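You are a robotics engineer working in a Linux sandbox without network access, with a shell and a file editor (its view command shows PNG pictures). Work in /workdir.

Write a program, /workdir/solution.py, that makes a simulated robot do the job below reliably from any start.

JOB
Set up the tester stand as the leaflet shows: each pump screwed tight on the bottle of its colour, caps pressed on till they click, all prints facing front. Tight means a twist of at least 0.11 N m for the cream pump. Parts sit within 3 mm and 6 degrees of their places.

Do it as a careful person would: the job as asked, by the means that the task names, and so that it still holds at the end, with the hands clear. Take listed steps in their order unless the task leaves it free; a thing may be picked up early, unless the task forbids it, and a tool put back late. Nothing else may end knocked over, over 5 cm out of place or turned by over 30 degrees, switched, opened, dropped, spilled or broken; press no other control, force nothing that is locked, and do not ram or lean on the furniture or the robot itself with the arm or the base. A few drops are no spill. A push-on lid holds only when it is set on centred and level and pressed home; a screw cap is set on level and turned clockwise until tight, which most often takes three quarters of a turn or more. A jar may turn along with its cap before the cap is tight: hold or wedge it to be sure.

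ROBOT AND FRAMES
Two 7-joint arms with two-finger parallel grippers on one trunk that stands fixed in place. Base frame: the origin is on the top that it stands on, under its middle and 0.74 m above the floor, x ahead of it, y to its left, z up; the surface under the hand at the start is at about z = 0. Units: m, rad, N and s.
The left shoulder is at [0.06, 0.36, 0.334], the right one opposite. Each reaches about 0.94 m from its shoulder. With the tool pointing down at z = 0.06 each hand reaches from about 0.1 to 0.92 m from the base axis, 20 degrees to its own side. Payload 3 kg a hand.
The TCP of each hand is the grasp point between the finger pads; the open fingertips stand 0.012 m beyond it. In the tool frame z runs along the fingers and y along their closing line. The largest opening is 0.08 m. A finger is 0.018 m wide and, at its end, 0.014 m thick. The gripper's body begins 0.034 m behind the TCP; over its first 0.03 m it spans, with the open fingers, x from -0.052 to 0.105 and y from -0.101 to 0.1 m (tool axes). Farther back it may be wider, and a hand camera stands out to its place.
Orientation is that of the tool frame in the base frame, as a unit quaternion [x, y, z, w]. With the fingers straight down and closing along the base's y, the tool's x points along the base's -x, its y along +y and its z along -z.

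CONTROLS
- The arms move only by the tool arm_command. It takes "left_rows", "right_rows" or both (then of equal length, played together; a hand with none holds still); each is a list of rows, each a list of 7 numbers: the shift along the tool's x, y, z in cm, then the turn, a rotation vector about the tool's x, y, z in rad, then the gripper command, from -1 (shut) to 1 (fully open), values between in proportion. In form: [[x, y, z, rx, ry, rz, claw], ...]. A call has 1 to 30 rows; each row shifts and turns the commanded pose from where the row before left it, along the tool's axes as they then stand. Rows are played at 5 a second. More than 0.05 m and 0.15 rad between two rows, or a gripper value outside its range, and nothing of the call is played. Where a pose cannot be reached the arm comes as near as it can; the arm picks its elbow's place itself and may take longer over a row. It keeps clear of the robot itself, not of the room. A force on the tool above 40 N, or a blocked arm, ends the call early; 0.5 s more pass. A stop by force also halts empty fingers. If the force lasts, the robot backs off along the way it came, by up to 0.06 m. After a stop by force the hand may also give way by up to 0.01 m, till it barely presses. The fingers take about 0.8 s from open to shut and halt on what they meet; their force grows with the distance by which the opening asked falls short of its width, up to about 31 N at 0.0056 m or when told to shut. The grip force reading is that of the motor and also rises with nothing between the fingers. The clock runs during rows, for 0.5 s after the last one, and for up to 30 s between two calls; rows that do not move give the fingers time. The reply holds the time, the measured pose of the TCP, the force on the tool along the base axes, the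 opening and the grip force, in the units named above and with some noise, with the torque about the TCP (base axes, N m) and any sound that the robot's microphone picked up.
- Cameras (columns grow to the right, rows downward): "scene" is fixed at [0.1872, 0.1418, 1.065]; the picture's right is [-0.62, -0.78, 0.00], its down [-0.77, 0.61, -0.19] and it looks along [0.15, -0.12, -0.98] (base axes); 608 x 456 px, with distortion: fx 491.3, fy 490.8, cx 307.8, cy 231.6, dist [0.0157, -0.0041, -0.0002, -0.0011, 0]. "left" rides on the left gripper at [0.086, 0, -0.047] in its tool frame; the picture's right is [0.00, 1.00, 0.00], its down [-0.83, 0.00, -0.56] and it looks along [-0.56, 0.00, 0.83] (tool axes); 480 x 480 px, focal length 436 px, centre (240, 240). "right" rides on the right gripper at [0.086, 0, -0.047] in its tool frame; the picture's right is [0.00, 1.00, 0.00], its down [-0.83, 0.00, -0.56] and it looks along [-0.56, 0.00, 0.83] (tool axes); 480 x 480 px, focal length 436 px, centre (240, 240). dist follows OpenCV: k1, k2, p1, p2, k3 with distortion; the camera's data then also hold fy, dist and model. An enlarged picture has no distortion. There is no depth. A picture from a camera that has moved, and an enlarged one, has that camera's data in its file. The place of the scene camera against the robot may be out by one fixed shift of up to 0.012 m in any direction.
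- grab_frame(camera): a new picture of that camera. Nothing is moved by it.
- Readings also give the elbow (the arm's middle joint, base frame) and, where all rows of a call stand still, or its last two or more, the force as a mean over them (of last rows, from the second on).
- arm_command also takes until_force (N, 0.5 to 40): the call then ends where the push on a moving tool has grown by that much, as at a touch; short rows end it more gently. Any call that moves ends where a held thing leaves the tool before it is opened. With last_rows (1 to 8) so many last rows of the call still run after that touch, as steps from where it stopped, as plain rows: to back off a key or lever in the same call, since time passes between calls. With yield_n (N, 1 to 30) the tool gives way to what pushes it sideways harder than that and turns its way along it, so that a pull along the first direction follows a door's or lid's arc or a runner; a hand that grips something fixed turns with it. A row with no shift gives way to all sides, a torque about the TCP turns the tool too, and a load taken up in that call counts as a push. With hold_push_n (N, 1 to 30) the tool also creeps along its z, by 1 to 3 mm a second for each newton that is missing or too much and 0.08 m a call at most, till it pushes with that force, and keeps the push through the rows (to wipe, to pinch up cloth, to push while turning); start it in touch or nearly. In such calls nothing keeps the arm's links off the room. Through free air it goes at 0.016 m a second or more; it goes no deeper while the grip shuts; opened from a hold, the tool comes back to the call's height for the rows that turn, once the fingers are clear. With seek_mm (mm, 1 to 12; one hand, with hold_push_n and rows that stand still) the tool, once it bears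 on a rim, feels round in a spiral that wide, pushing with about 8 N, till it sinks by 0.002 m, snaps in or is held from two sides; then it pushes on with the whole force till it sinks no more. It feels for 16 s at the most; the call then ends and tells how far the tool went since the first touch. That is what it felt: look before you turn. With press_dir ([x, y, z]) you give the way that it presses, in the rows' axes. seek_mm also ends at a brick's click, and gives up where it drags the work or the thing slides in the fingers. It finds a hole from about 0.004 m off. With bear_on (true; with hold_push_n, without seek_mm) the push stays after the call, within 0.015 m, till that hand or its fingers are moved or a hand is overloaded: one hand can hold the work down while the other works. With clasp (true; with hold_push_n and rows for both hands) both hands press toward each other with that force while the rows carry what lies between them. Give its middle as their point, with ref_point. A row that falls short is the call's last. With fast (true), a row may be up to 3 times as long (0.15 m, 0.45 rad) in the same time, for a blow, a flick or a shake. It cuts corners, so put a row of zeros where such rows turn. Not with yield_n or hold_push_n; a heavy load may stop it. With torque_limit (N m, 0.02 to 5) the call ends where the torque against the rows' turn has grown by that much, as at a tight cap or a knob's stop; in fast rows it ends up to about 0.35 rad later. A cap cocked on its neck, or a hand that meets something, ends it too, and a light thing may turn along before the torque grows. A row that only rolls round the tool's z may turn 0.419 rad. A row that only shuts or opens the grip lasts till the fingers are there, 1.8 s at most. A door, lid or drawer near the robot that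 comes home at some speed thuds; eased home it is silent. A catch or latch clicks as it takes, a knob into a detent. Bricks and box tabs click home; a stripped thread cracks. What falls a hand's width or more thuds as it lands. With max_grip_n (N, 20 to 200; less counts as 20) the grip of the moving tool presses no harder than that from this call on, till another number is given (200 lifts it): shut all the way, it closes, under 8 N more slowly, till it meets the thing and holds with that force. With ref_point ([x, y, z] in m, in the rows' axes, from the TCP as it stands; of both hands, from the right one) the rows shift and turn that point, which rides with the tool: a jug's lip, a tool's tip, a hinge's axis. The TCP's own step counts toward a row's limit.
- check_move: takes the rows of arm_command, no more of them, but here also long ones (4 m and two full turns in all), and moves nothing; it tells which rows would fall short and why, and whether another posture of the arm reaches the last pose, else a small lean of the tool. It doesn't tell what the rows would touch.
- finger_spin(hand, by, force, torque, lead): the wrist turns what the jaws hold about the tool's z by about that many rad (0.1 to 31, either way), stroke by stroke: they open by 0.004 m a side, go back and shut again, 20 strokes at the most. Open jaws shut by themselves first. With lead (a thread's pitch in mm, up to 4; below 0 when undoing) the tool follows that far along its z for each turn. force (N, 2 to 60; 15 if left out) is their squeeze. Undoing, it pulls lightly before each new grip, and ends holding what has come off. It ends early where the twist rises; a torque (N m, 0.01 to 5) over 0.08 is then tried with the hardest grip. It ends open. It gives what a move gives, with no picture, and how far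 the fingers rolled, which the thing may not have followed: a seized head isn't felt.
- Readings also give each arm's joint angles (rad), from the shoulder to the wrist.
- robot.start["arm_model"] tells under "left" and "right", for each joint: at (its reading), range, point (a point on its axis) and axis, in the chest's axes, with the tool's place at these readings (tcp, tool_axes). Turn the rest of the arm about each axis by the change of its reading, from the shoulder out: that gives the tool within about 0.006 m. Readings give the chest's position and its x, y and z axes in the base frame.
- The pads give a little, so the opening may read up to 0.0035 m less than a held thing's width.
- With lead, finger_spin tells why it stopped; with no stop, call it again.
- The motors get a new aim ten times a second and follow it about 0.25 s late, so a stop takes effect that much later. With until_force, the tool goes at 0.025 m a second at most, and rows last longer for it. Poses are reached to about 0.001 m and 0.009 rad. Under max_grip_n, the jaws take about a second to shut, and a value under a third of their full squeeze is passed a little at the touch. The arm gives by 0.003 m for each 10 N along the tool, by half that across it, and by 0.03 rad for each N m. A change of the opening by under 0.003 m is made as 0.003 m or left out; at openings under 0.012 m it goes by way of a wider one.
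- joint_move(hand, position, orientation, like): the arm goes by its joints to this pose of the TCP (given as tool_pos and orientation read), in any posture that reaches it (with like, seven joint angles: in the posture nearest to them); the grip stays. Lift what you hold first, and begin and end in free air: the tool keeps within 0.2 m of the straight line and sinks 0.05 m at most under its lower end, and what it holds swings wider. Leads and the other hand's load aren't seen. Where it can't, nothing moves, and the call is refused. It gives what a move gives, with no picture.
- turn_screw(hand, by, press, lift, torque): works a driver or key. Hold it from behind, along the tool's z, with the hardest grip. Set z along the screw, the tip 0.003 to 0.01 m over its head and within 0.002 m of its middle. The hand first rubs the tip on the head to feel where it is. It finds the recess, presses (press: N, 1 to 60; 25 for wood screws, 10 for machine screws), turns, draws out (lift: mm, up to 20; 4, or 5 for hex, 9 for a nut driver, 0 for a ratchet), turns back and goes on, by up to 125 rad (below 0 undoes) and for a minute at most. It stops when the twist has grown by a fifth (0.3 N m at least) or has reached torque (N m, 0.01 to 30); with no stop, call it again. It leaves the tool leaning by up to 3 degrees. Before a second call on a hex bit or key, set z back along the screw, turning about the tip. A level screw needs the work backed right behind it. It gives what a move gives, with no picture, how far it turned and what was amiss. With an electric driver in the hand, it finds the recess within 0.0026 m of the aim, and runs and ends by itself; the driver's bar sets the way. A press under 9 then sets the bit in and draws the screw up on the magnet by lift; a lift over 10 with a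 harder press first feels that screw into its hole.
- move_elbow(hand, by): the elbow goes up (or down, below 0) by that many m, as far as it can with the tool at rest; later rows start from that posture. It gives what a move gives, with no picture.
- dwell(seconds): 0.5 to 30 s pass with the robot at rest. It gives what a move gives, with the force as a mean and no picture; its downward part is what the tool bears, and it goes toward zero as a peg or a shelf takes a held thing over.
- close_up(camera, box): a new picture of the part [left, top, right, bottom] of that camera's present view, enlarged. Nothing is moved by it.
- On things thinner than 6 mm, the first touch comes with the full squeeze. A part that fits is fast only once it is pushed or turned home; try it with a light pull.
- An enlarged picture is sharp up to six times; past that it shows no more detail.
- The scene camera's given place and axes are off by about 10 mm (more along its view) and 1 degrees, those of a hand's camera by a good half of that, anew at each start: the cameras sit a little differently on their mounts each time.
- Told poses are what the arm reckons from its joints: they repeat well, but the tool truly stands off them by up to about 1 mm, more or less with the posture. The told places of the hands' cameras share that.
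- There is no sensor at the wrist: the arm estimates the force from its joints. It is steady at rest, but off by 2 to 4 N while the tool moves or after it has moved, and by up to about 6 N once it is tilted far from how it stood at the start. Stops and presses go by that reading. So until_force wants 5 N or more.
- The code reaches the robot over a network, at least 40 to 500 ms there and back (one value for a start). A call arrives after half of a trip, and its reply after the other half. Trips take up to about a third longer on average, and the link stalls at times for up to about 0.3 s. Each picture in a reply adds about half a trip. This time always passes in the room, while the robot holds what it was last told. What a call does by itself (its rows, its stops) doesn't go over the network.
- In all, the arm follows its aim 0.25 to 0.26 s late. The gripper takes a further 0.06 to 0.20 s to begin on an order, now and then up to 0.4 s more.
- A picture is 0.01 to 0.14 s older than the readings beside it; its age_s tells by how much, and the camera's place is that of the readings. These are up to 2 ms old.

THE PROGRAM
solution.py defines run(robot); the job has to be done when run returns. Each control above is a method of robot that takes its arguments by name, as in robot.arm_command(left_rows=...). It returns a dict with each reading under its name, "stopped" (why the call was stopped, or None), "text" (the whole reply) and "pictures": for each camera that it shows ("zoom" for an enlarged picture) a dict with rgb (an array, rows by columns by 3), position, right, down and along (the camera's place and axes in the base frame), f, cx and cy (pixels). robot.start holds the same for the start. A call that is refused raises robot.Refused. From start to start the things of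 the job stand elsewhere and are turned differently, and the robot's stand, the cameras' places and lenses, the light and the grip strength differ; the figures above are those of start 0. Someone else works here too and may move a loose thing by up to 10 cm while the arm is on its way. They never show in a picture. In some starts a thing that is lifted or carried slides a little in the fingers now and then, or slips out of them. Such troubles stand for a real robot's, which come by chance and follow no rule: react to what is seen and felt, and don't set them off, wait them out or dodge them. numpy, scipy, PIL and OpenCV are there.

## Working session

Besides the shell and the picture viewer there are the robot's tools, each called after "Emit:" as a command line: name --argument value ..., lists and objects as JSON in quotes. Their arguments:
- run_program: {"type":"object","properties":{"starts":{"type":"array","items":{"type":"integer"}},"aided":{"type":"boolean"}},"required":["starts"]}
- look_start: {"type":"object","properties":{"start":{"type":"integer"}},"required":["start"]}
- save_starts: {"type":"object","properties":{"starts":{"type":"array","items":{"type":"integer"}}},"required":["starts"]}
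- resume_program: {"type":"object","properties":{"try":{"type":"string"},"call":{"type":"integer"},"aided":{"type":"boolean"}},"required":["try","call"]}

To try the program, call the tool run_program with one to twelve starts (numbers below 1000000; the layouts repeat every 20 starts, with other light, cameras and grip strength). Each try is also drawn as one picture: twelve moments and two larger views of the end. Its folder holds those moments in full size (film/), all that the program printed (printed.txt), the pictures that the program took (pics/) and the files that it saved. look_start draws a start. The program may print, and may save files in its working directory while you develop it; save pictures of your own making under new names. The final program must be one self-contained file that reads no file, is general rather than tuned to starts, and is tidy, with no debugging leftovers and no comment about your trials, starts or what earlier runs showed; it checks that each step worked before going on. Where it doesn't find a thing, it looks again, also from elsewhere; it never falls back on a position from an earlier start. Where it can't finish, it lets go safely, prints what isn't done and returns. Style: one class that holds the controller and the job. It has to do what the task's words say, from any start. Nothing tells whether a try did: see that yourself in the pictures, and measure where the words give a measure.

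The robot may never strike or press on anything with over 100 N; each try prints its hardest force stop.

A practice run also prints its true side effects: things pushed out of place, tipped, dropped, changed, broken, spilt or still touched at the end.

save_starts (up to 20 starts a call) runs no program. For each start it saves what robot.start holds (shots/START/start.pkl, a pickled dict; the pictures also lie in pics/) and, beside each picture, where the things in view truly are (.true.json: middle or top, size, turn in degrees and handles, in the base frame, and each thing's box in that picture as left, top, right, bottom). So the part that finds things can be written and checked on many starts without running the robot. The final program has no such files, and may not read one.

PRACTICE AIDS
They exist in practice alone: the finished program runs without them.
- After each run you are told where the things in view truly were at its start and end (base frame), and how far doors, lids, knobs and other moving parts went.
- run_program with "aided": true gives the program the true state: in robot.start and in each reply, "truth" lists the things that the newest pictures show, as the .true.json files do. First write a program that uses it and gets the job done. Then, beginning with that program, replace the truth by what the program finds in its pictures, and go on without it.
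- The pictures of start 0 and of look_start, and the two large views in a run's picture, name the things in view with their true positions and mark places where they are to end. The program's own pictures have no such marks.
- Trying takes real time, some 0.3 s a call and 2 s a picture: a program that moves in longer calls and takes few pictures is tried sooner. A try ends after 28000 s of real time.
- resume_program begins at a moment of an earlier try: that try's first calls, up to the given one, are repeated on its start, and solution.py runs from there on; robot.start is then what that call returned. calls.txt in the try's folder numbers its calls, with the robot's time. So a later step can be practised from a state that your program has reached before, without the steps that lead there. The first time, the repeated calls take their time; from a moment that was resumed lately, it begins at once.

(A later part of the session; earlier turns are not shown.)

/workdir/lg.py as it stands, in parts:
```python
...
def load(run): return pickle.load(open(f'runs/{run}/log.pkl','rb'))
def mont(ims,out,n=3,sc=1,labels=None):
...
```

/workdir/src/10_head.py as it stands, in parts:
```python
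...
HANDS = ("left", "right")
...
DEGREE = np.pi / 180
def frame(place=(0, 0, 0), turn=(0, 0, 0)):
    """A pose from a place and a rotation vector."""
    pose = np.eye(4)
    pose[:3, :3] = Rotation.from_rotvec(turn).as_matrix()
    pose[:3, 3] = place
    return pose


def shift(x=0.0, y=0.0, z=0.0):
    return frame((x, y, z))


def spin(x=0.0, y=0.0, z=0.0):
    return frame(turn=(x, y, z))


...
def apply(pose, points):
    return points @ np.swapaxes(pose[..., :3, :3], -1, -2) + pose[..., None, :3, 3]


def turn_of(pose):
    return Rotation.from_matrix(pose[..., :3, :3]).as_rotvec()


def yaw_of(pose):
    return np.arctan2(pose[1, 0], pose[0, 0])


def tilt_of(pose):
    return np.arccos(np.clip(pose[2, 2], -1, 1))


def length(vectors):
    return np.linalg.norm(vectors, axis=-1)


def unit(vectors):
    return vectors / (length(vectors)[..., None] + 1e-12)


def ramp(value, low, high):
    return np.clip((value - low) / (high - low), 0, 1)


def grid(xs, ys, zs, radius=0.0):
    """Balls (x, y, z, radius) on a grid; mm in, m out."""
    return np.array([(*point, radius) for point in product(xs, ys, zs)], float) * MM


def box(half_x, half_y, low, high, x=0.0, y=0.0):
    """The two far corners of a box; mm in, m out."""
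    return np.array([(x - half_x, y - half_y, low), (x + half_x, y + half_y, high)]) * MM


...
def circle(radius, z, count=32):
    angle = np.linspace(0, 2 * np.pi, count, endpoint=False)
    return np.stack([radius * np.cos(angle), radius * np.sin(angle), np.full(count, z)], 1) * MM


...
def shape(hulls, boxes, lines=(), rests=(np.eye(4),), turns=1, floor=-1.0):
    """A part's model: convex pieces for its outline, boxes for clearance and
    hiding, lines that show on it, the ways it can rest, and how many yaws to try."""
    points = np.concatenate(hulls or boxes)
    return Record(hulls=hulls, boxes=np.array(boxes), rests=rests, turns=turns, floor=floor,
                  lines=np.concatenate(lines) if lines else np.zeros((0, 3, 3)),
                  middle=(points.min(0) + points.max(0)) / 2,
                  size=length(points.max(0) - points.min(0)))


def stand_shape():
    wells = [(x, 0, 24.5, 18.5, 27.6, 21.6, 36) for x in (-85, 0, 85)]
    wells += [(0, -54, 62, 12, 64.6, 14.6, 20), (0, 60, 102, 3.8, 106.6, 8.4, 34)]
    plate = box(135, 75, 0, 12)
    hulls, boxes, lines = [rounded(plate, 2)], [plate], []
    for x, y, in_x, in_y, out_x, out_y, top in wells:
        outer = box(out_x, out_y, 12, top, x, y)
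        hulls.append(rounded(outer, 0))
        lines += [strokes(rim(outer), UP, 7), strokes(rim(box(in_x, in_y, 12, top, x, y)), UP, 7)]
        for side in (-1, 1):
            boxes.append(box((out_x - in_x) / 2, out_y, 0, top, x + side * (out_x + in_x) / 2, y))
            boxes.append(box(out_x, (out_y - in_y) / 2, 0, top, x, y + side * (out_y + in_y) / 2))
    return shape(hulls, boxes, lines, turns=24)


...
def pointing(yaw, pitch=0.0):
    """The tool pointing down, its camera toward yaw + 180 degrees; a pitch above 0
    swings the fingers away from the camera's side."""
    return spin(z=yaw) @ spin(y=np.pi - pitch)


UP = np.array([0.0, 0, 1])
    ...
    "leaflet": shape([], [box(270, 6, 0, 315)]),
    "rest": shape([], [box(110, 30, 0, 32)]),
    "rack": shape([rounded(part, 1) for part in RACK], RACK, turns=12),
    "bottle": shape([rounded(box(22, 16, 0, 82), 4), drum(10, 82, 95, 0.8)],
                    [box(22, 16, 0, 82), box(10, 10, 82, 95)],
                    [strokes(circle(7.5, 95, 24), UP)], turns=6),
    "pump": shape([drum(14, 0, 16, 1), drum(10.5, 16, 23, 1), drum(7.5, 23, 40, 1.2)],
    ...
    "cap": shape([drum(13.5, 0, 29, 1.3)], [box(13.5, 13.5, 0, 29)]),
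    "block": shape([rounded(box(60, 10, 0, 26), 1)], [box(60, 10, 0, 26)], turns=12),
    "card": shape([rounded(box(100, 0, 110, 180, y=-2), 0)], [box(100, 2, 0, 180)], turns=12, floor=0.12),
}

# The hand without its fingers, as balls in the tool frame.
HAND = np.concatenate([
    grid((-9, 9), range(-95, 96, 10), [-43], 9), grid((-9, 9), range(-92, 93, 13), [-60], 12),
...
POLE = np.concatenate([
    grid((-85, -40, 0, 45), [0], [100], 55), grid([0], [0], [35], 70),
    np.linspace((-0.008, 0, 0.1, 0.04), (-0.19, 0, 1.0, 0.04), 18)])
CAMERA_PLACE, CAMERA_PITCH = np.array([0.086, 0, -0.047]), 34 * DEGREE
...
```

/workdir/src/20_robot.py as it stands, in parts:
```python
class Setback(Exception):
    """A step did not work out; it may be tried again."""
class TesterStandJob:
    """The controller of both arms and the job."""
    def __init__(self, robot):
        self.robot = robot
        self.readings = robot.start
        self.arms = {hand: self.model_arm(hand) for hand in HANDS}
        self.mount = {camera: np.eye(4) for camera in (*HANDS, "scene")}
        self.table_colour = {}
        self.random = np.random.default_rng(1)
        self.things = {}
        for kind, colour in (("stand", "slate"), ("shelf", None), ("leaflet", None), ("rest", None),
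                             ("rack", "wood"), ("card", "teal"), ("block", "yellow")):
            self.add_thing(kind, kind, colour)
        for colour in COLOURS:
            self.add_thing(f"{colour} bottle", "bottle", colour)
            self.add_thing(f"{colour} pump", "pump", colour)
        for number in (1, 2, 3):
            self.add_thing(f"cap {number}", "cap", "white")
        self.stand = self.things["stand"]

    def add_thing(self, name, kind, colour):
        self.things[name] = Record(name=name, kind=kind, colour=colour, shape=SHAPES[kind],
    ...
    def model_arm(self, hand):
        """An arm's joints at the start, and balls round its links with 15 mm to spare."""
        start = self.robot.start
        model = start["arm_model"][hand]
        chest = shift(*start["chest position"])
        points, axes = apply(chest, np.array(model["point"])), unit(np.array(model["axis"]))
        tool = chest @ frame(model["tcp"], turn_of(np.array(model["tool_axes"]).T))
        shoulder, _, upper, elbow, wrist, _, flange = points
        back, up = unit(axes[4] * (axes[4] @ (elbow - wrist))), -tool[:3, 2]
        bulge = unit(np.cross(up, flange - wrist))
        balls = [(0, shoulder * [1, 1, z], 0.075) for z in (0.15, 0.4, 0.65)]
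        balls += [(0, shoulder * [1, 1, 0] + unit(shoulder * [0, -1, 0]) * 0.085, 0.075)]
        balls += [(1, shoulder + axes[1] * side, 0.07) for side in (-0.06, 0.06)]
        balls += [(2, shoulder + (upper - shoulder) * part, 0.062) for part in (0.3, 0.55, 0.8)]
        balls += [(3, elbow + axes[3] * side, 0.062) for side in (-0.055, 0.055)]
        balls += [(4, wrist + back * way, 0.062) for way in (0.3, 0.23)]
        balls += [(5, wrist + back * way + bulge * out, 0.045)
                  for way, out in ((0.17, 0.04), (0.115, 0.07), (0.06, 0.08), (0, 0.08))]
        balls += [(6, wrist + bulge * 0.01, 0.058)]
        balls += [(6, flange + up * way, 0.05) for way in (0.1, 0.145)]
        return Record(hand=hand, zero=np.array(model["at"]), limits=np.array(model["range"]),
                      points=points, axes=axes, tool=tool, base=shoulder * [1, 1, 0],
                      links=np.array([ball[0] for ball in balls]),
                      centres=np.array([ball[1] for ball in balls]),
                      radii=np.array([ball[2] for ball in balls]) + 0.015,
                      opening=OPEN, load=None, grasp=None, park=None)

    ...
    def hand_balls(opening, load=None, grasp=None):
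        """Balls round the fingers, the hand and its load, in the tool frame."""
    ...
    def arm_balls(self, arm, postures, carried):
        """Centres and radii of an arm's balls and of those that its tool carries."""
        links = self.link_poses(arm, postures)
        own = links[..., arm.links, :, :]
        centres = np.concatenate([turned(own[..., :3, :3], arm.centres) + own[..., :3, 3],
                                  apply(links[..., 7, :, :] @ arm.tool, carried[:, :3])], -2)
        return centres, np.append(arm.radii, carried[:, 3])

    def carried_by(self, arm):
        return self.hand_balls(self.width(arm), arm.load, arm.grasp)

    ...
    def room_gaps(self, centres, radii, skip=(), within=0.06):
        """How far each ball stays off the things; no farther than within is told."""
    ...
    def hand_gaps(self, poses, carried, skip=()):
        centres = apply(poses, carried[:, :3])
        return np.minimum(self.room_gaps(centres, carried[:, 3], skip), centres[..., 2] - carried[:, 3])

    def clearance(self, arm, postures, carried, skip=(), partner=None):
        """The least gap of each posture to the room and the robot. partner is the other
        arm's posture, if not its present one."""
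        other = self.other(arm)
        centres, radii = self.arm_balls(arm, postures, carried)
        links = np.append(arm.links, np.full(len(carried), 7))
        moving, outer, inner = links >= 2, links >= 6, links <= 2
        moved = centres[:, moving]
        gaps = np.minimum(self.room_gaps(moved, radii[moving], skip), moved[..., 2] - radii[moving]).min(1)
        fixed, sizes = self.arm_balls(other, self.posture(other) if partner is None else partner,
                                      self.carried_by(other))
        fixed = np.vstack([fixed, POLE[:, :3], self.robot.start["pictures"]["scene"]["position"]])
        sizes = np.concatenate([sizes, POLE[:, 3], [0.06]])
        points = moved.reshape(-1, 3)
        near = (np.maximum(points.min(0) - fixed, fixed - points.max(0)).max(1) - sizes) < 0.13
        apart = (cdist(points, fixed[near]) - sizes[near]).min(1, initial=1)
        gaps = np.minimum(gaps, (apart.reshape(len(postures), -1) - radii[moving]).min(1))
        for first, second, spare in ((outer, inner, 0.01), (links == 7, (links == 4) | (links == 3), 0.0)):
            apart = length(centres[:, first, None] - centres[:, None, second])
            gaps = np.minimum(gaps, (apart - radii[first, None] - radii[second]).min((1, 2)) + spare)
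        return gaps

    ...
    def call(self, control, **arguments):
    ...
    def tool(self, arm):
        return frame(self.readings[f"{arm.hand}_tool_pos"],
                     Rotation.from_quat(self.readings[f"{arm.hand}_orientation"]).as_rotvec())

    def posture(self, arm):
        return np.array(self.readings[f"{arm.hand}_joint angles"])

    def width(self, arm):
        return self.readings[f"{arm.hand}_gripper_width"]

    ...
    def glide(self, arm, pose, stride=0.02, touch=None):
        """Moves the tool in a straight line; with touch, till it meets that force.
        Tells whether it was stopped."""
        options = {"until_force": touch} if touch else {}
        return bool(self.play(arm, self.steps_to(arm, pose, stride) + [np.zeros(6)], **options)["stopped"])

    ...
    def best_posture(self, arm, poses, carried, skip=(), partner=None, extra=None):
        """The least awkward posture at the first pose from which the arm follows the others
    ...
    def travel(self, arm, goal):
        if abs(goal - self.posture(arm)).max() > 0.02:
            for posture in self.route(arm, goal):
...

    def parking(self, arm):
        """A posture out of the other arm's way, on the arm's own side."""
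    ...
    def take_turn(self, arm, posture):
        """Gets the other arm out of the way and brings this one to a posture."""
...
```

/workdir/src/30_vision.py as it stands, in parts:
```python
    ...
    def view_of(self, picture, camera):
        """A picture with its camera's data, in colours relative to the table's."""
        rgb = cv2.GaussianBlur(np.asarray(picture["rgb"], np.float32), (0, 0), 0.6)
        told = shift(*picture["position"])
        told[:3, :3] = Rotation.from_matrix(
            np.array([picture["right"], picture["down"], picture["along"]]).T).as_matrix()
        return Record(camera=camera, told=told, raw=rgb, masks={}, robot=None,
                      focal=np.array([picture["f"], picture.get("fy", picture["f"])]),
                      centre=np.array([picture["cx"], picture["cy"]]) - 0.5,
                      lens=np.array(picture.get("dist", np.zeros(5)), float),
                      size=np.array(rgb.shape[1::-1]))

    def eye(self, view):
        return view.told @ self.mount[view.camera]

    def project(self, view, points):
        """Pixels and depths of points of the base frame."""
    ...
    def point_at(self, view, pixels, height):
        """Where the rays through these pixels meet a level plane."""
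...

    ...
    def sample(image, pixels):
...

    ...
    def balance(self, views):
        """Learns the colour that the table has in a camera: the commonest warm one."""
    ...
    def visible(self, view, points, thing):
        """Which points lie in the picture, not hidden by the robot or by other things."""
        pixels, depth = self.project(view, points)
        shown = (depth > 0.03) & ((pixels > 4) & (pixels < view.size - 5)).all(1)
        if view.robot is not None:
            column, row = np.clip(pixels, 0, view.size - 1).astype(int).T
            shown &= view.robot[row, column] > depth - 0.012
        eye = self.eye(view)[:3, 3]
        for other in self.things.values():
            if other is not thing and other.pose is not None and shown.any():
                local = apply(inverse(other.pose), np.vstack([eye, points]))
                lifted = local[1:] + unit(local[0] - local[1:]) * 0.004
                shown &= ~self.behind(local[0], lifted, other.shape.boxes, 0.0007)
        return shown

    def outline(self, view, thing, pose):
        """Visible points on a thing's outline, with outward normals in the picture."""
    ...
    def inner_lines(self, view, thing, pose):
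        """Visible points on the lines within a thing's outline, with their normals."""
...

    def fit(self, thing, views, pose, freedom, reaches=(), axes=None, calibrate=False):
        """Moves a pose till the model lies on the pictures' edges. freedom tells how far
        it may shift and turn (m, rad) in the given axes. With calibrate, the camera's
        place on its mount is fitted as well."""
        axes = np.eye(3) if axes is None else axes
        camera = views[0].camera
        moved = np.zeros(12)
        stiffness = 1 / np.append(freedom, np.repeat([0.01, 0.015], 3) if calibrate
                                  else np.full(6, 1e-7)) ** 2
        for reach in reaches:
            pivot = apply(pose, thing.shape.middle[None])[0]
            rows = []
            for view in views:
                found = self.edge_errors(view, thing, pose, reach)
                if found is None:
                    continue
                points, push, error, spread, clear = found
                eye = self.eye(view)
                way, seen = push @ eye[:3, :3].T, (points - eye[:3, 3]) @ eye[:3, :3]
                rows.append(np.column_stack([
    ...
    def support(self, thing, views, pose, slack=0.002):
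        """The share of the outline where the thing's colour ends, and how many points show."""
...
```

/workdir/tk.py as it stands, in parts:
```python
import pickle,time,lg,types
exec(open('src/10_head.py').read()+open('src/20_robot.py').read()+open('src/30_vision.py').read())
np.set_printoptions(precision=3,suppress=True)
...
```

View /workdir/pics/a.png

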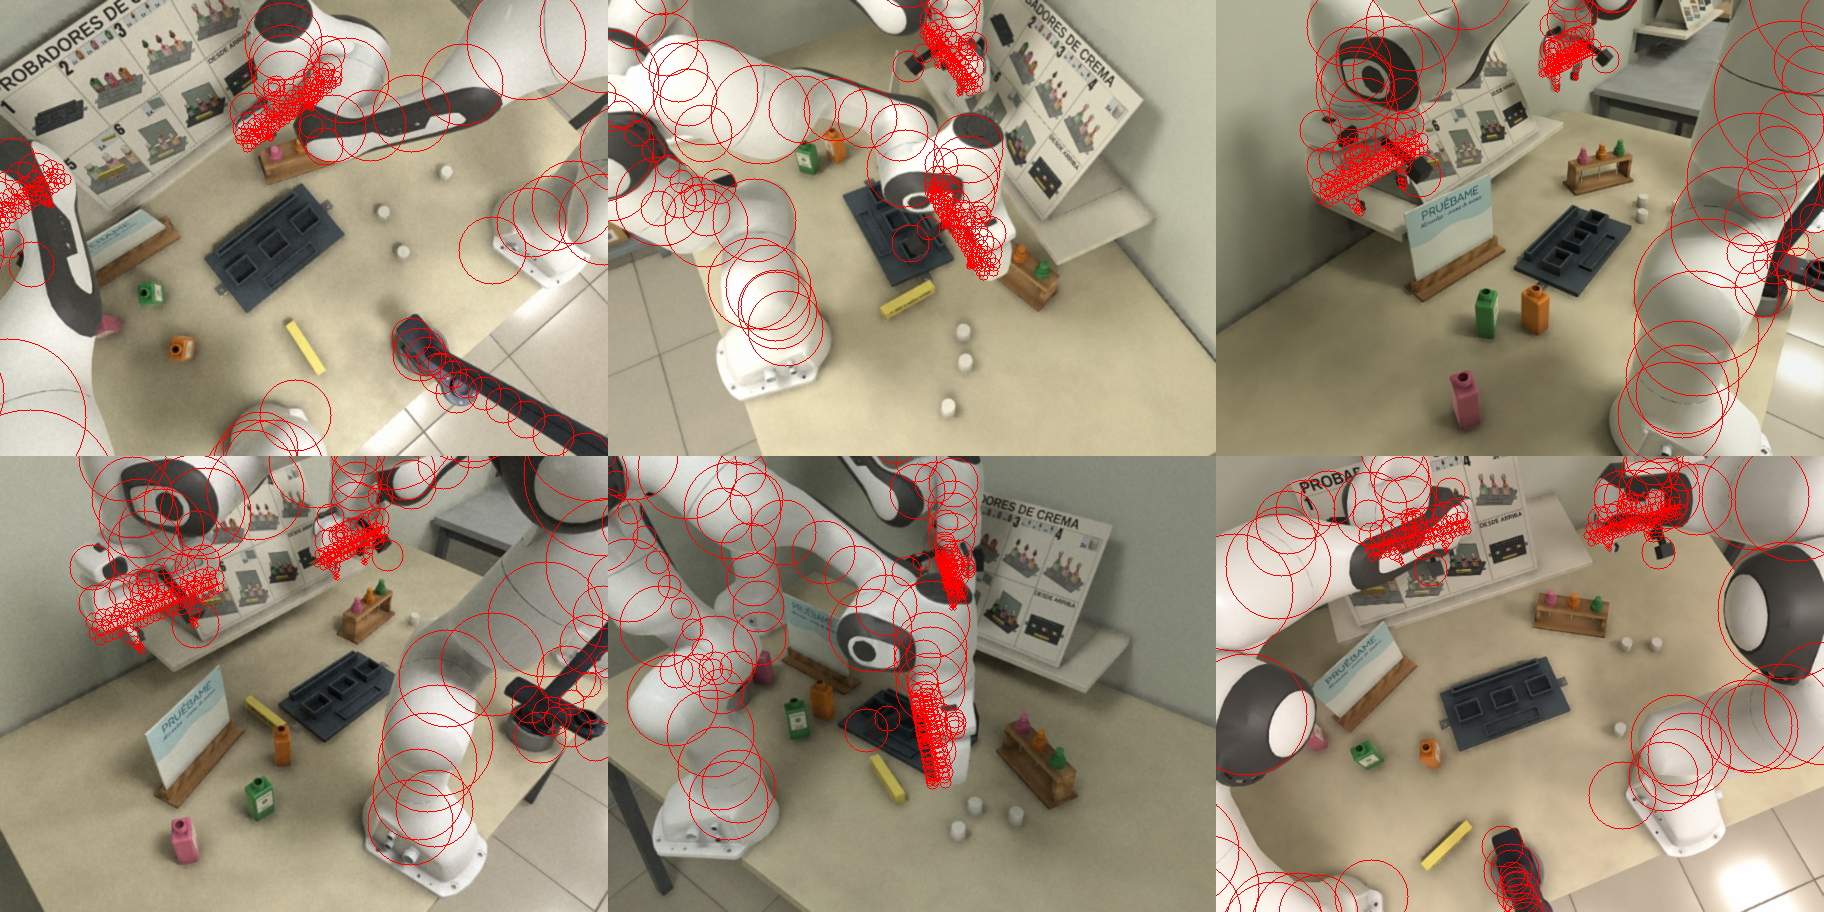

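```bash
cd /workdir && python - <<'EOF'
s=open('src/20_robot.py').read()
s=s.replace('''        bulge = unit(np.cross(up, flange - wrist))
        balls = [(0, shoulder * [1, 1, z], 0.075) for z in (0.15, 0.4, 0.65)]
        balls += [(0, shoulder * [1, 1, 0] + unit(shoulder * [0, -1, 0]) * 0.085, 0.075)]
''','''        bulge = unit(np.cross(up, flange - wrist)) * -np.sign(shoulder[1])
        balls = [(0, shoulder * [1, 1, z], 0.072) for z in (0.25, 0.45, 0.68)]
        balls += [(0, shoulder * [1, 1, 0] - [back_by, 0, -0.01], 0.09) for back_by in (0.015, 0.07)]
''')
open('src/20_robot.py','w').write(s)
s=open('src/30_vision.py').read()
s=s.replace('''    def fit(self, thing, views, pose, freedom, reaches=(), axes=None, calibrate=False):
        """Moves a pose till the model lies on the pictures' edges. freedom tells how far
        it may shift and turn (m, rad) in the given axes. With calibrate, the camera's
        place on its mount is fitted as well."""
        axes = np.eye(3) if axes is None else axes
''','''    def fit(self, thing, views, pose, freedom, reaches, origin=None, calibrate=False):
        """Moves a pose till the model lies on the pictures' edges. freedom tells how far it
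        may shift and turn (m, rad): about its middle, or in the frame origin. With
        calibrate, the camera's place on its mount is fitted as well."""
        axes = np.eye(3) if origin is None else origin[:3, :3]
''').replace('''            pivot = apply(pose, thing.shape.middle[None])[0]
''','''            pivot = apply(pose, thing.shape.middle[None])[0] if origin is None else origin[:3, 3]
''')
s=s.replace('''    def eye(self, view):''','''    def snapshot(self, camera):
        """A new picture, with how far off the robot itself stands in each pixel."""
        view = self.view_of(self.call("grab_frame", camera=camera)["pictures"][camera], camera)
        balls = [POLE - [0, 0, 0, 0.012]]
        for arm in self.arms.values():
            centres, radii = self.arm_balls(arm, self.posture(arm), self.hand_balls(self.width(arm)))
            radii[:len(arm.radii)] -= 0.012
            balls.append(np.column_stack([centres, radii]))
        balls = np.concatenate(balls)
        pixels, depths = self.project(view, balls[:, :3])
        for index in np.argsort(-depths):
            if depths[index] > balls[index, 3] + 0.01:
                cv2.circle(view.robot, tuple(map(int, pixels[index])),
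                           int(balls[index, 3] * view.focal[0] / depths[index]), float(depths[index]), -1)
        return view

    def eye(self, view):''').replace('robot=None,','robot=np.full(rgb.shape[:2], 9, np.float32),')
s=s.replace('''        if view.robot is not None:
            column, row = np.clip(pixels, 0, view.size - 1).astype(int).T
            shown &= view.robot[row, column] > depth - 0.012
''','''        column, row = np.clip(pixels, 0, view.size - 1).astype(int).T
        shown &= view.robot[row, column] > depth - 0.012
''')
s+='''
    # Finding things

    def blobs(self, thing, view, height):
        """Places on the table where a patch of the thing's colour and size shows."""
        mask = ((self.mask(view, thing.colour) > 0.5) & (view.robot > 5)).astype(np.uint8)
        for other in self.things.values():
            for hull in other.shape.hulls if other is not thing and other.pose is not None else ():
                pixels, depth = self.project(view, apply(other.pose, hull))
                if depth.min() > 0.03:
                    cv2.fillConvexPoly(mask, cv2.convexHull(pixels.astype(np.int32)), 0)
        mask = cv2.morphologyEx(mask, cv2.MORPH_OPEN, np.ones((3, 3), np.uint8))
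        mask = cv2.morphologyEx(mask, cv2.MORPH_CLOSE, np.ones((7, 7), np.uint8))
        _, _, stats, centres = cv2.connectedComponentsWithStats(mask)
        places = self.point_at(view, centres[1:], height)
        depths = self.project(view, places)[1]
        share = stats[1:, cv2.CC_STAT_AREA] * (depths / view.focal[0]) ** 2 / thing.shape.area
        keep = (share > 0.2) & (share < 3) & (length(places[:, :2]) < 1.1)
        keep &= self.visible(view, places, thing) & (self.room_gaps(places, 0.0, [thing]) > 0.002)
        return [(min(part, 1 / part), view, place) for part, place in zip(share[keep], places[keep])]

    def guesses(self, thing, views):
        """Poses that a thing may have, the likelier ones first."""
        rack = self.things["rack"]
        if thing.kind == "pump" and rack.pose is not None:
            for x in (-0.055, 0, 0.055):
                yield rack.pose @ shift(x, 0, 0.074)
        for rest in thing.shape.rests:
            middle = apply(rest, thing.shape.middle[None])[0]
            found = [blob for view in views for blob in self.blobs(thing, view, middle[2])]
            for _, view, place in sorted(found, key=lambda blob: -blob[0])[:8]:
                reach = thing.shape.size / 8
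                yaws = np.linspace(0, 2 * np.pi, thing.shape.turns, endpoint=False)
                poses = [self.fit(thing, [view], shift(*place) @ spin(z=yaw) @ shift(*-middle) @ rest,
                                  LOOSE, (reach, reach / 2, reach / 3)) for yaw in yaws]
                yield max(poses, key=lambda pose: self.credit(thing, [view], pose, reach / 4))

    def credit(self, thing, views, pose, slack=0.002):
        """The support of a pose, less where little of it shows."""
        share, count = self.support(thing, views, pose, slack)
        return share * count / (count + 10)

    def locate(self, thing, views):
        """Looks for a thing all over some pictures; tells whether it was found."""
        best, thing.pose, thing.front = 0.42, None, 0.0
        found = None
        for pose in self.guesses(thing, views):
            pose = self.fit(thing, views, pose, LOOSE, (0.008, 0.005, 0.003, 0, 0))
            credit = self.credit(thing, views, pose)
            if credit > best:
                best, found = credit, pose
            if credit > 0.7:
                break
        if found is not None:
            self.adopt(thing, views, found)
        return found is not None

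    def confirm(self, thing, views):
        """Refines a thing's pose where it was last seen; tells whether it is still there."""
        pose = self.fit(thing, views, thing.pose, NEAR, (0.005, 0.003, 0.002, 0, 0))
        there = self.credit(thing, views, pose) > 0.4
        if there:
            self.adopt(thing, views, pose)
        return there

    def adopt(self, thing, views, pose):
        """Takes a pose for a thing, turned so that its print lies on the model's front."""
        thing.pose = pose
        if thing.kind == "card" and not thing.placed:
            self.things["rest"].pose = pose @ shift(z=-0.008)
        if thing.kind in PRINTS:
            half_turn = spin(z=np.pi)
            thing.front += sum(self.print_shows(thing, view, pose) - self.print_shows(thing, view, pose @ half_turn)
                               for view in views)
            if thing.front < 0:
                thing.pose, thing.front = pose @ half_turn, -thing.front

    def print_shows(self, thing, view, pose):
        """Up to 1 where the model's front shows a print, down to -1 where it shows plain."""
        points = apply(pose, PRINTS[thing.kind][:, :3])
        eye = self.eye(view)[:3, 3]
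        facing = unit(eye - points[0]) @ -pose[:3, 1]
        shown = self.visible(view, points, thing)
        if facing < 0.2 or shown.mean() < 0.5:
            return 0.0
        self.mask(view, thing.colour)
        colours = self.sample(view.image, self.project(view, points[shown])[0])
        low, middle, high = np.percentile(colours, (8, 50, 92), axis=0)
        if thing.kind == "bottle":
            printed = ramp(middle.min() / middle.max(), 0.65, 0.85)
        else:
            printed = ramp((high - low)[1] / high[1], 0.12, 0.3)
        return (2 * printed - 1) * shown.mean() * ramp(facing * 0.3 / length(eye - points[0]), 0.12, 0.6)

    # Looking about

    def viewpoint(self, arms, target, distance, headings=None, leans=(0, 20, 34), thing=None):
        """The easiest arm and posture from which a camera sees a point, or None. The camera
        looks toward a heading (rad), leaning from straight down (degrees)."""
        headings = np.arange(0, 360, 30) * DEGREE if headings is None else headings
        choices = []
        for heading, lean in product(headings, np.array(leans) * DEGREE):
            eye = target - distance * np.array([np.sin(lean) * np.cos(heading),
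                                                np.sin(lean) * np.sin(heading), -np.cos(lean)])
            pose = shift(*eye) @ pointing(heading, lean - CAMERA_PITCH) @ shift(*-CAMERA_PLACE)
            sight = np.linspace(target + 0.05 * unit(eye - target), eye, 14)
            hidden = (self.room_gaps(sight, 0.0, [thing, self.things["unseen"]]) < 0.012).any()
            for arm in arms:
                carried = self.carried_by(arm)
                other = self.other(arm)
                if self.hand_gaps(pose[None], carried).min() > 0.02:
                    found = self.best_posture(arm, [pose], carried,
                                              partner=None if other.load else self.parking(other))
                    if found:
                        choices.append((found[0] + 3 * hidden + 0.6 * (arm is not self.active), arm, found[1]))
        return min(choices, key=lambda choice: choice[0])[1:] if choices else None

    def look_at(self, target, distance, arms=None, **options):
        """A list with a picture of a point from a hand's camera; empty if none can see it."""
        found = self.viewpoint(arms or self.arms.values(), target, distance, **options)
        if not found:
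            return []
        self.take_turn(*found)
        return [self.snapshot(found[0].hand)]

    def find_stand(self):
        """Finds the stand in the scene camera, and from it the wall, shelf and leaflet."""
        for reach in (None, 0.36, 0.28):
            for arm in self.arms.values() if reach else ():
                pose = self.tool(arm)
                pose[:3, 3] = arm.base + unit((pose[:3, 3] - arm.base) * [1, 1, 0]) * reach + 0.38 * UP
                self.glide(arm, pose)
            for camera in ("scene", *HANDS) if reach else ("scene",):
                views = [self.snapshot(camera)]
                self.balance(views)
                if self.locate(self.stand, views):
                    return self.furnish()
        raise Setback("the stand was not found")

    def furnish(self):
        if self.stand.pose[:2, 1] @ self.stand.pose[:2, 3] < 0:
            self.stand.pose = self.stand.pose @ spin(z=np.pi)
        self.things["shelf"].pose = self.stand.pose
        self.things["leaflet"].pose = self.stand.pose @ frame((0, 0.228, 0.14), (-29 * DEGREE, 0, 0))

    def calibrate(self, arm):
        """Learns how a hand's camera sits on its mount, from views of the stand."""
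        middle = self.stand.pose[:3, 3]
        outward = np.arctan2(*(middle - arm.base)[1::-1])
        views = []
        for heading, leans in ((-100, (10, 25)), (-35, (35, 25)), (0, (-5, 5)), (35, (35, 25)), (100, (10, 25))):
            views += self.look_at(middle, 0.38, [arm], leans=leans, thing=self.stand,
                                  headings=outward + np.array([heading - 15, heading, heading + 15]) * DEGREE)
        if len(views) < 3:
            raise Setback(f"the {arm.hand} camera cannot be brought over the stand")
        self.balance(views)
        pose = self.stand.pose
        for reaches in ((0.04, 0.03, 0.02, 0.012, 0.008, 0.005, 0.003), (0.002, 0, 0, 0, 0, 0)):
            pose = self.fit(self.stand, views, pose, (0.03, 0.03, 0.0003, 0.001, 0.001, 0.1), reaches,
                            calibrate=True)
        if self.credit(self.stand, views, pose) < 0.5:
            raise Setback(f"the {arm.hand} camera does not see the stand where it should")
        self.stand.pose = pose
        self.furnish()
        return views

    def missing(self):
        return [thing for thing in self.things.values() if thing.colour and thing.pose is None]

    def take_stock(self, views):
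        """Checks the loose things that these pictures should show, and looks for missing ones."""
        for thing in self.things.values():
            if thing.colour and thing.pose is not None and thing is not self.stand and not thing.placed:
                if self.support(thing, views, thing.pose)[1] > 25 and not self.confirm(thing, views):
                    thing.pose = None
        for thing in self.missing():
            self.locate(thing, views)

    def survey(self, views, wanted):
        """Looks over the table, strip by strip, till the wanted things are found."""
        unseen = self.things["unseen"]
        unseen.pose = self.stand.pose
        try:
            for leans, spots in (((0, 15), ((-0.2, 0.08), (-0.46, 0.06), (-0.45, -0.16), (-0.15, -0.2),
                                            (0.12, -0.22), (0.4, -0.18), (0.32, 0.08))),
                                 ((25, 35), product((-0.6, -0.35, -0.1, 0.15, 0.4, 0.6), (-0.32, -0.1, 0.12)))):
                for x, y in spots:
                    if all(thing.pose is not None for thing in wanted):
                        return
                    views = views + self.look_at((self.stand.pose @ shift(x, y))[:3, 3], 0.42, leans=leans)
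                    for thing in self.missing():
                        self.locate(thing, views[-2:])
        finally:
            unseen.pose = None
'''
open('src/30_vision.py','w').write(s)

s=open('src/10_head.py').read()
s=s.replace('''                  middle=(points.min(0) + points.max(0)) / 2,
                  size=length(points.max(0) - points.min(0)))''','''                  middle=(points.min(0) + points.max(0)) / 2, size=length(np.ptp(points, axis=0)),
                  area=np.prod(np.sort(np.ptp(points, axis=0))[1:]))''')
s=s.replace('''    "rest": shape(''','''    "unseen": shape([], [box(800, 450, 0, 190)]),
    "rest": shape(''')
s=s.replace("return shape(hulls, boxes, lines, turns=24)","return shape(hulls, boxes, lines, turns=9)")
s=s.replace('''RACK, turns=12)''','''RACK, turns=9)''').replace('turns=6)','turns=7)').replace('box(60, 10, 0, 26)], turns=12','box(60, 10, 0, 26)], turns=11')
s=s.replace('''turns=12, floor=0.12),''','''[], [shift(z=0.008)], turns=12, floor=0.12),''')
s=s.replace('''
# The hand without''','''PRINTS = {"bottle": grid(range(-14, 15, 4), [-16], range(34, 70, 4)),
          "block": grid(range(-46, 47, 2), [-10], range(9, 19, 2))}
LOOSE = (0.03, 0.03, 0.0002, 1e-4, 1e-4, 0.5)  # how far a fit may shift and turn a standing thing
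NEAR = (0.005, 0.005, 0.0002, 1e-4, 1e-4, 0.1)

# The hand without''')
open('src/10_head.py','w').write(s)
s=open('src/20_robot.py').read()
s=s.replace('''("rest", None),
                             ("rack", "wood"), ("card", "teal"), ("block", "yellow")):''','''("rest", None),
                             ("unseen", None), ("card", "teal"), ("rack", "wood"), ("block", "yellow")):''')
s=s.replace('''        self.stand = self.things["stand"]
''','''        self.stand = self.things["stand"]
        self.active = None
''').replace('''        other = self.other(arm)
        if abs(self.parking(other) - self.posture(other)).max() > 0.15:
            self.travel(other, self.parking(other))
''','''        other, self.active = self.other(arm), arm
        if not other.load and abs(self.parking(other) - self.posture(other)).max() > 0.15:
            self.travel(other, self.parking(other))
''')
open('src/20_robot.py','w').write(s)
EOF
cat > build.sh <<'EOF'
#!/bin/bash
# build.sh [dev tail]
cd /workdir; cat src/[1-8]*.py > solution.py
if [ -n "$1" ]; then cat "$@" >> solution.py; else cat src/90_run.py >> solution.py; fi
python -m py_compile solution.py
EOF
chmod +x build.sh
cat > ld.py <<'EOF'
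import pickle,time,lg,glob,json,sys
exec(''.join(open(f).read() for f in sorted(glob.glob('src/[1-8]*.py'))))
np.set_printoptions(precision=4,suppress=True,linewidth=170)
class Fake:
    class Refused(Exception): pass
    def __init__(s,start): s.start=start
    def grab_frame(s,camera): return {'pictures':{camera:s.start['pictures'][camera]}}
def job(s): return TesterStandJob(Fake(pickle.load(open(f'shots/{s}/start.pkl','rb'))))
def show(j,v,things=None,sc=1,poses=None):
    im=cv2.resize(np.clip(v.raw,0,255).astype(np.uint8),None,fx=sc,fy=sc,interpolation=cv2.INTER_CUBIC)
    for k,th in enumerate(things or j.things.values()):
        pose=th.pose if poses is None else poses[k]
        if pose is None or not th.colour: continue
        for P,col in((j.outline(v,th,pose)[0],(255,0,0)),(j.inner_lines(v,th,pose)[0],(0,80,255))):
            for u in (j.project(v,P)[0]+.5)*sc-.5: cv2.circle(im,(int(u[0]*16),int(u[1]*16)),12,col,-1,cv2.LINE_AA,4)
    return im
EOF
cat > t1.py <<'EOF'
from ld import *
ims=[]
for s in range(20):
    j=job(s); v=j.snapshot('scene'); j.balance([v]); t=time.time(); ok=j.locate(j.stand,[v])
    if ok: j.furnish(); print(s,j.stand.pose[:3,3],round(yaw_of(j.stand.pose)/DEGREE,1),round(j.credit(j.stand,[v],j.stand.pose),2),round(time.time()-t,1))
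    else: print(s,'none',[(round(b[0],2),b[2]) for b in j.blobs(j.stand,v,.018)])
    ims.append(show(j,v))
lg.mont(ims,'pics/a.png',5,.6)
EOF
python t1.py
```

```text
0 [0.3644 0.0922 0.    ] -89.5 0.89 0.1
1 [ 0.3712 -0.2078  0.    ] -90.2 0.81 0.1
2 [ 0.3743  0.1997 -0.    ] -89.8 0.8 0.1
3 [0.3784 0.2204 0.    ] -91.0 0.8 0.1
4 [ 0.4033 -0.1732  0.0001] -44.7 0.88 0.1
5 [ 0.3634 -0.1137  0.    ] -91.1 0.89 0.1
6 [ 0.371   0.0417 -0.    ] -90.3 0.71 0.1
7 [ 0.3751 -0.1488  0.    ] -44.5 0.83 0.1
8 [ 0.4156 -0.1781  0.    ] -44.4 0.83 0.1
9 [ 0.3306 -0.087   0.    ] -45.4 0.81 0.1
10 [0.3653 0.0606 0.0001] -90.5 0.82 0.1
11 [0.3983 0.174  0.    ] -88.1 0.74 0.1
12 [ 0.3719 -0.0927 -0.0001] -90.4 0.82 0.1
13 [ 0.4105 -0.1562  0.    ] -45.4 0.64 0.1
14 [0.3564 0.0203 0.    ] -90.5 0.88 0.1
15 [ 0.3753 -0.21   -0.    ] -89.7 0.82 0.1
16 [ 0.3563 -0.1116  0.    ] -89.9 0.88 0.1
17 [ 0.355  -0.0909  0.    ] -90.1 0.88 0.1
18 [ 0.352  -0.1972 -0.0001] -90.7 0.74 0.1
19 [ 0.3565  0.0012 -0.    ] -90.7 0.8 0.1
```

```bash
cd /workdir && ls runs/010_start0/pics | head -8; cat runs/010_start0/pics/$(ls runs/010_start0/pics | grep json | sed -n 4p); df -h . | tail -1; du -sh runs
cat > dev.py <<'EOF'


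import pickle, time, traceback, sys
np.set_printoptions(precision=4, suppress=True, linewidth=170)
TRUE_NAME = {"bottle": "hand cream bottle", "pump": "cream pump", "cap": "dust cap", "block": "price block",
             "card": "poster card", "rack": "pump rack"}
TRUE_MID = {"bottle": .0475, "pump": -.01, "cap": .0145, "block": .013, "card": .09, "rack": .037}
class Dev(TesterStandJob):
    def __init__(self, robot):
        super().__init__(robot); self.log = []; self.n = 0; self.truth = []; self.t0 = time.time(); self.cpu = time.process_time()
    def say(self, *a):
        print(f"[{self.n} {self.readings['time']:.0f}s]", *a)
    def call(self, control, **k):
        try:
            return super().call(control, **k)
        except self.robot.Refused as e:
            self.say("REFUSED", control, str(e)[:200]); raise
    def heard_reply(self, control, k, reply):
        self.n += 1; self.reply = reply
        if reply.get("stopped") and not ("until_force" in k and "as much as was asked" in reply["stopped"]):
            self.say("STOP", control, reply["stopped"][:130])
        if reply.get("heard"): self.say("heard", reply["heard"])
        if control == "grab_frame": self.truth = reply.get("truth") or []
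    def snapshot(self, camera):
        v = super().snapshot(camera); pic = self.reply["pictures"][camera]
        self.log.append(dict(n=self.n, cam=camera, by=sys._getframe(1).f_code.co_name + "<" + sys._getframe(2).f_code.co_name,
            pic={**pic, "rgb": cv2.imencode(".png", np.asarray(pic["rgb"]))[1].tobytes()}, truth=self.truth,
            readings={k: x for k, x in self.readings.items() if k not in ("pictures", "text", "truth", "arm_model")}, state=self.state()))
        v.truth = self.truth
        return v
    def state(self):
        return dict(mount=dict(self.mount), table=dict(self.table_colour),
                    things={k: (t.pose, t.placed, t.front) for k, t in self.things.items()},
                    arms={h: (a.load and a.load.name, a.grasp, a.opening) for h, a in self.arms.items()})
    def err(self, thing, truth=None):
        c = [t for t in (self.truth if truth is None else truth) if t["name"] == TRUE_NAME.get(thing.kind)]
        if not c or thing.pose is None: return ""
        mid = (thing.pose @ shift(z=TRUE_MID[thing.kind]))[:3, 3]
        t = min(c, key=lambda t: length(mid - t["centre"]))
        dy = (yaw_of(thing.pose) / DEGREE - t["yaw"] + 180) % 360 - 180
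        return f"err {np.round((mid - t['centre']) / MM, 1)}" + (f" yaw {dy:.1f}" if thing.kind in ("bottle", "block", "card", "rack") else "") + f" tilt {tilt_of(thing.pose) / DEGREE:.1f}/{t['tilt']}"
    def save(self):
        pickle.dump(dict(log=self.log, end=self.state(), start={k: v for k, v in self.robot.start.items() if k != "pictures"} | {"pictures": {"scene": {"position": self.robot.start["pictures"]["scene"]["position"]}}}), open("log.pkl", "wb"))
        self.say(f"real {time.time() - self.t0:.0f}s cpu {time.process_time() - self.cpu:.0f}s pictures {len(self.log)}")
class Spy:
    def __init__(self, robot): self.r = robot; self.start = robot.start; self.Refused = robot.Refused; self.job = None
    def __getattr__(self, name):
        def f(**k):
            reply = getattr(self.r, name)(**k); self.job.heard_reply(name, k, reply); return reply
        return f
def make(robot, cls=Dev):
    spy = Spy(robot); spy.job = cls(spy); return spy.job
EOF
cat > r_survey.py <<'EOF'
def run(robot):
    j = make(robot)
    try:
        j.find_stand(); j.say("stand", j.stand.pose[:3, 3])
        views = []
        j.things["unseen"].pose = j.stand.pose
        for arm in j.arms.values():
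            views += j.calibrate(arm)
            j.say(arm.hand, "stand", j.stand.pose[:3, 3], round(yaw_of(j.stand.pose) / DEGREE, 2), "mount", j.mount[arm.hand][:3, 3] / MM, turn_of(j.mount[arm.hand]) / DEGREE)
        j.things["unseen"].pose = None
        j.survey(views, [Record(pose=None)][:0] or j.missing())
        truth = [t for e in j.log for t in e["truth"]]
        for t in j.things.values():
            if t.colour: print(t.name, None if t.pose is None else t.pose[:3, 3], j.err(t, truth), round(t.front, 1))
    finally:
        j.save()
EOF
./build.sh dev.py r_survey.py
```

```text
074_scene.json
074_scene.png
075_right.json
075_right.png
077_scene.json
077_scene.png
078_right.json
078_right.png
{"position": [0.2868, 0.0542, 0.0862], "right": [-0.9654, 0.0026, -0.261], "down": [-0.1443, 0.8279, 0.542], "along": [0.2176, 0.5609, -0.7988], "f": 435.9, "cx": 240.0, "cy": 240.0, "age_s": 0.033}/dev/vda        252G  1.7G   80G   2% /
201M	runs
```

Emit:
run_program --starts '[0,7,12,15]' --aided true

```text
start 0: the program crashed; ended at 19 s after 13 calls; force stops 0; side effects: none; picture: runs/011_start0/film.png
truly, at the start (base frame, m): hand cream bottle middle [0.435, 0.359, 0.048], turned -31.0 degrees; hand cream bottle middle [0.445, 0.474, 0.048], turned -103.0 degrees; hand cream bottle middle [0.31, 0.375, 0.048], turned -45.0 degrees; poster card middle [0.547, 0.353, 0.098], turned -96.0 degrees; price block middle [0.153, 0.182, 0.013], turned -5.0 degrees; cream pump middle [0.462, -0.121, 0.064], turned -111.0 degrees; dust cap middle [0.177, -0.104, 0.015], turned -109.0 degrees; cream pump middle [0.5, -0.018, 0.064], turned -111.0 degrees; dust cap middle [0.269, -0.129, 0.015], turned -70.0 degrees; cream pump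 middle [0.481, -0.07, 0.064], turned -111.0 degrees; dust cap middle [0.251, -0.294, 0.015], turned -144.0 degrees; pump rack middle [0.481, -0.07, 0.037], turned -111.0 degrees; leaflet middle [0.684, 0.1, 0.273], turned -90.0 degrees; card rest middle [0.547, 0.353, 0.016], turned -96.0 degrees
truly, at the end (base frame, m): hand cream bottle middle [0.435, 0.359, 0.048], turned -31.0 degrees; hand cream bottle middle [0.445, 0.474, 0.048], turned -103.0 degrees; hand cream bottle middle [0.31, 0.375, 0.048], turned -45.0 degrees; poster card middle [0.547, 0.353, 0.098], turned -96.0 degrees; price block middle [0.153, 0.182, 0.013], turned -5.0 degrees; cream pump middle [0.462, -0.121, 0.064], turned -111.0 degrees; dust cap middle [0.177, -0.104, 0.015], turned -109.0 degrees; cream pump middle [0.5, -0.018, 0.064], turned -111.0 degrees; dust cap middle [0.269, -0.129, 0.015], turned -70.0 degrees; cream pump middle [0.481, -0.07, 0.064], turned -111.0 degrees; dust cap middle [0.251, -0.294, 0.015], turned -144.0 degrees; leaflet middle [0.684, 0.1, 0.273], turned -90.0 degrees; pump rack middle [0.481, -0.07, 0.037], turned -111.0 degrees; card rest middle [0.547, 0.353, 0.016], turned -96.0 degrees
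[1 0s] stand [0.3644 0.0922 0.    ]
[13 19s] real 13s cpu 0s pictures 6
Traceback (most recent call last):
  File "solution.py", line 1117, in run
    views += j.calibrate(arm)
             ~~~~~~~~~~~^^^^^
  File "solution.py", line 1025, in calibrate
    raise Setback(f"the {arm.hand} camera does not see the stand where it should")
<run_path>.Setback: the left camera does not see the stand where it should

start 7: the program crashed; ended at 16 s after 12 calls; force stops 0; side effects: none; picture: runs/011_start7/film.png
truly, at the start (base frame, m): hand cream bottle middle [0.234, 0.086, 0.048], turned -50.0 degrees; hand cream bottle middle [0.141, 0.121, 0.048], turned -76.0 degrees; poster card middle [0.325, 0.156, 0.098], turned -52.0 degrees; price block middle [0.456, -0.03, 0.013], turned -21.0 degrees; cream pump middle [0.676, -0.393, 0.064], turned -72.0 degrees; dust cap middle [0.424, -0.374, 0.015], turned -84.0 degrees; cream pump middle [0.643, -0.288, 0.064], turned -72.0 degrees; dust cap middle [0.432, -0.462, 0.015], turned -6.0 degrees; cream pump middle [0.659, -0.34, 0.064], turned -72.0 degrees; dust cap middle [0.571, -0.536, 0.015], turned -25.0 degrees; leaflet middle [0.604, 0.073, 0.273], turned -45.0 degrees; pump rack middle [0.659, -0.34, 0.037], turned -72.0 degrees
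truly, at the end (base frame, m): hand cream bottle middle [0.141, 0.121, 0.048], turned -76.0 degrees; hand cream bottle middle [0.137, -0.121, 0.048], turned 0.0 degrees; poster card middle [0.325, 0.156, 0.098], turned -52.0 degrees; price block middle [0.456, -0.03, 0.013], turned -21.0 degrees; cream pump middle [0.676, -0.393, 0.064], turned -72.0 degrees; dust cap middle [0.424, -0.374, 0.015], turned -84.0 degrees; cream pump middle [0.643, -0.288, 0.064], turned -72.0 degrees; dust cap middle [0.432, -0.462, 0.015], turned -6.0 degrees; cream pump middle [0.659, -0.34, 0.064], turned -72.0 degrees; dust cap middle [0.571, -0.536, 0.015], turned -25.0 degrees; leaflet middle [0.604, 0.073, 0.273], turned -45.0 degrees; card rest middle [0.325, 0.156, 0.016], turned -52.0 degrees
[1 0s] stand [ 0.3752 -0.1489  0.    ]
[12 15s] real 11s cpu 0s pictures 6
Traceback (most recent call last):
  File "solution.py", line 1117, in run
    views += j.calibrate(arm)
             ~~~~~~~~~~~^^^^^
  File "solution.py", line 1025, in calibrate
    raise Setback(f"the {arm.hand} camera does not see the stand where it should")
<run_path>.Setback: the left camera does not see the stand where it should

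start 12: the program crashed; ended at 15 s after 12 calls; force stops 0; side effects: none; picture: runs/011_start12/film.png
truly, at the start (base frame, m): hand cream bottle middle [0.212, 0.134, 0.048], turned -42.0 degrees; hand cream bottle middle [0.418, 0.338, 0.048], turned -104.0 degrees; hand cream bottle middle [0.282, 0.06, 0.048], turned -146.0 degrees; poster card middle [0.508, 0.208, 0.098], turned -78.0 degrees; price block middle [0.208, -0.055, 0.013], turned 89.0 degrees; cream pump middle [0.464, -0.403, 0.064], turned -97.0 degrees; dust cap middle [0.261, -0.313, 0.015], turned -89.0 degrees; cream pump middle [0.477, -0.294, 0.064], turned -97.0 degrees; dust cap middle [0.212, -0.318, 0.015], turned -100.0 degrees; cream pump middle [0.47, -0.349, 0.064], turned -97.0 degrees; dust cap middle [0.359, -0.426, 0.015], turned -113.0 degrees; leaflet middle [0.684, -0.1, 0.273], turned -90.0 degrees; pump rack middle [0.47, -0.349, 0.037], turned -97.0 degrees; card rest middle [0.508, 0.208, 0.016], turned -78.0 degrees
truly, at the end (base frame, m): hand cream bottle middle [0.212, 0.134, 0.048], turned -42.0 degrees; hand cream bottle middle [0.418, 0.338, 0.048], turned -104.0 degrees; hand cream bottle middle [0.282, 0.06, 0.048], turned -146.0 degrees; price block middle [0.208, -0.055, 0.013], turned 89.0 degrees; cream pump middle [0.464, -0.403, 0.064], turned -97.0 degrees; cream pump middle [0.477, -0.294, 0.064], turned -97.0 degrees; cream pump middle [0.47, -0.349, 0.064], turned -97.0 degrees; leaflet middle [0.684, -0.1, 0.273], turned -90.0 degrees; pump rack middle [0.47, -0.349, 0.037], turned -97.0 degrees; card rest middle [0.508, 0.208, 0.016], turned -78.0 degrees
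[1 0s] stand [ 0.3719 -0.0928 -0.0001]
[12 15s] real 11s cpu 1s pictures 6
Traceback (most recent call last):
  File "solution.py", line 1117, in run
    views += j.calibrate(arm)
             ~~~~~~~~~~~^^^^^
  File "solution.py", line 1025, in calibrate
    raise Setback(f"the {arm.hand} camera does not see the stand where it should")
<run_path>.Setback: the left camera does not see the stand where it should

start 15: the program crashed; ended at 17 s after 12 calls; force stops 0; side effects: none; picture: runs/011_start15/film.png
truly, at the start (base frame, m): hand cream bottle middle [0.288, 0.102, 0.048], turned -28.0 degrees; hand cream bottle middle [0.309, 0.178, 0.048], turned -136.0 degrees; hand cream bottle middle [0.33, 0.042, 0.048], turned 5.0 degrees; poster card middle [0.491, 0.105, 0.098], turned -53.0 degrees; price block middle [0.256, -0.054, 0.013], turned -91.0 degrees; cream pump middle [0.368, -0.543, 0.064], turned -118.0 degrees; dust cap middle [0.277, -0.415, 0.015], turned -77.0 degrees; cream pump middle [0.42, -0.446, 0.064], turned -118.0 degrees; dust cap middle [0.284, -0.47, 0.015], turned -71.0 degrees; cream pump middle [0.394, -0.495, 0.064], turned -118.0 degrees; dust cap middle [0.27, -0.565, 0.015], turned -101.0 degrees; leaflet middle [0.68, -0.197, 0.273], turned -89.0 degrees; pump rack middle [0.394, -0.495, 0.037], turned -118.0 degrees; card rest middle [0.491, 0.105, 0.016], turned -53.0 degrees
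truly, at the end (base frame, m): hand cream bottle middle [0.288, 0.102, 0.048], turned -28.0 degrees; hand cream bottle middle [0.309, 0.178, 0.048], turned -136.0 degrees; hand cream bottle middle [0.33, 0.042, 0.048], turned 5.0 degrees; poster card middle [0.491, 0.105, 0.098], turned -53.0 degrees; price block middle [0.256, -0.054, 0.013], turned -91.0 degrees; cream pump middle [0.368, -0.543, 0.064], turned -118.0 degrees; dust cap middle [0.277, -0.415, 0.015], turned -77.0 degrees; cream pump middle [0.42, -0.446, 0.064], turned -118.0 degrees; dust cap middle [0.284, -0.47, 0.015], turned -71.0 degrees; cream pump middle [0.394, -0.495, 0.064], turned -118.0 degrees; dust cap middle [0.27, -0.565, 0.015], turned -101.0 degrees; leaflet middle [0.68, -0.197, 0.273], turned -89.0 degrees; pump rack middle [0.394, -0.495, 0.037], turned -118.0 degrees; card rest middle [0.491, 0.105, 0.016], turned -53.0 degrees
[1 0s] stand [ 0.3773 -0.2101  0.    ]
[12 17s] real 12s cpu 0s pictures 6
Traceback (most recent call last):
  File "solution.py", line 1117, in run
    views += j.calibrate(arm)
             ~~~~~~~~~~~^^^^^
  File "solution.py", line 1025, in calibrate
    raise Setback(f"the {arm.hand} camera does not see the stand where it should")
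<run_path>.Setback: the left camera does not see the stand where it should
```

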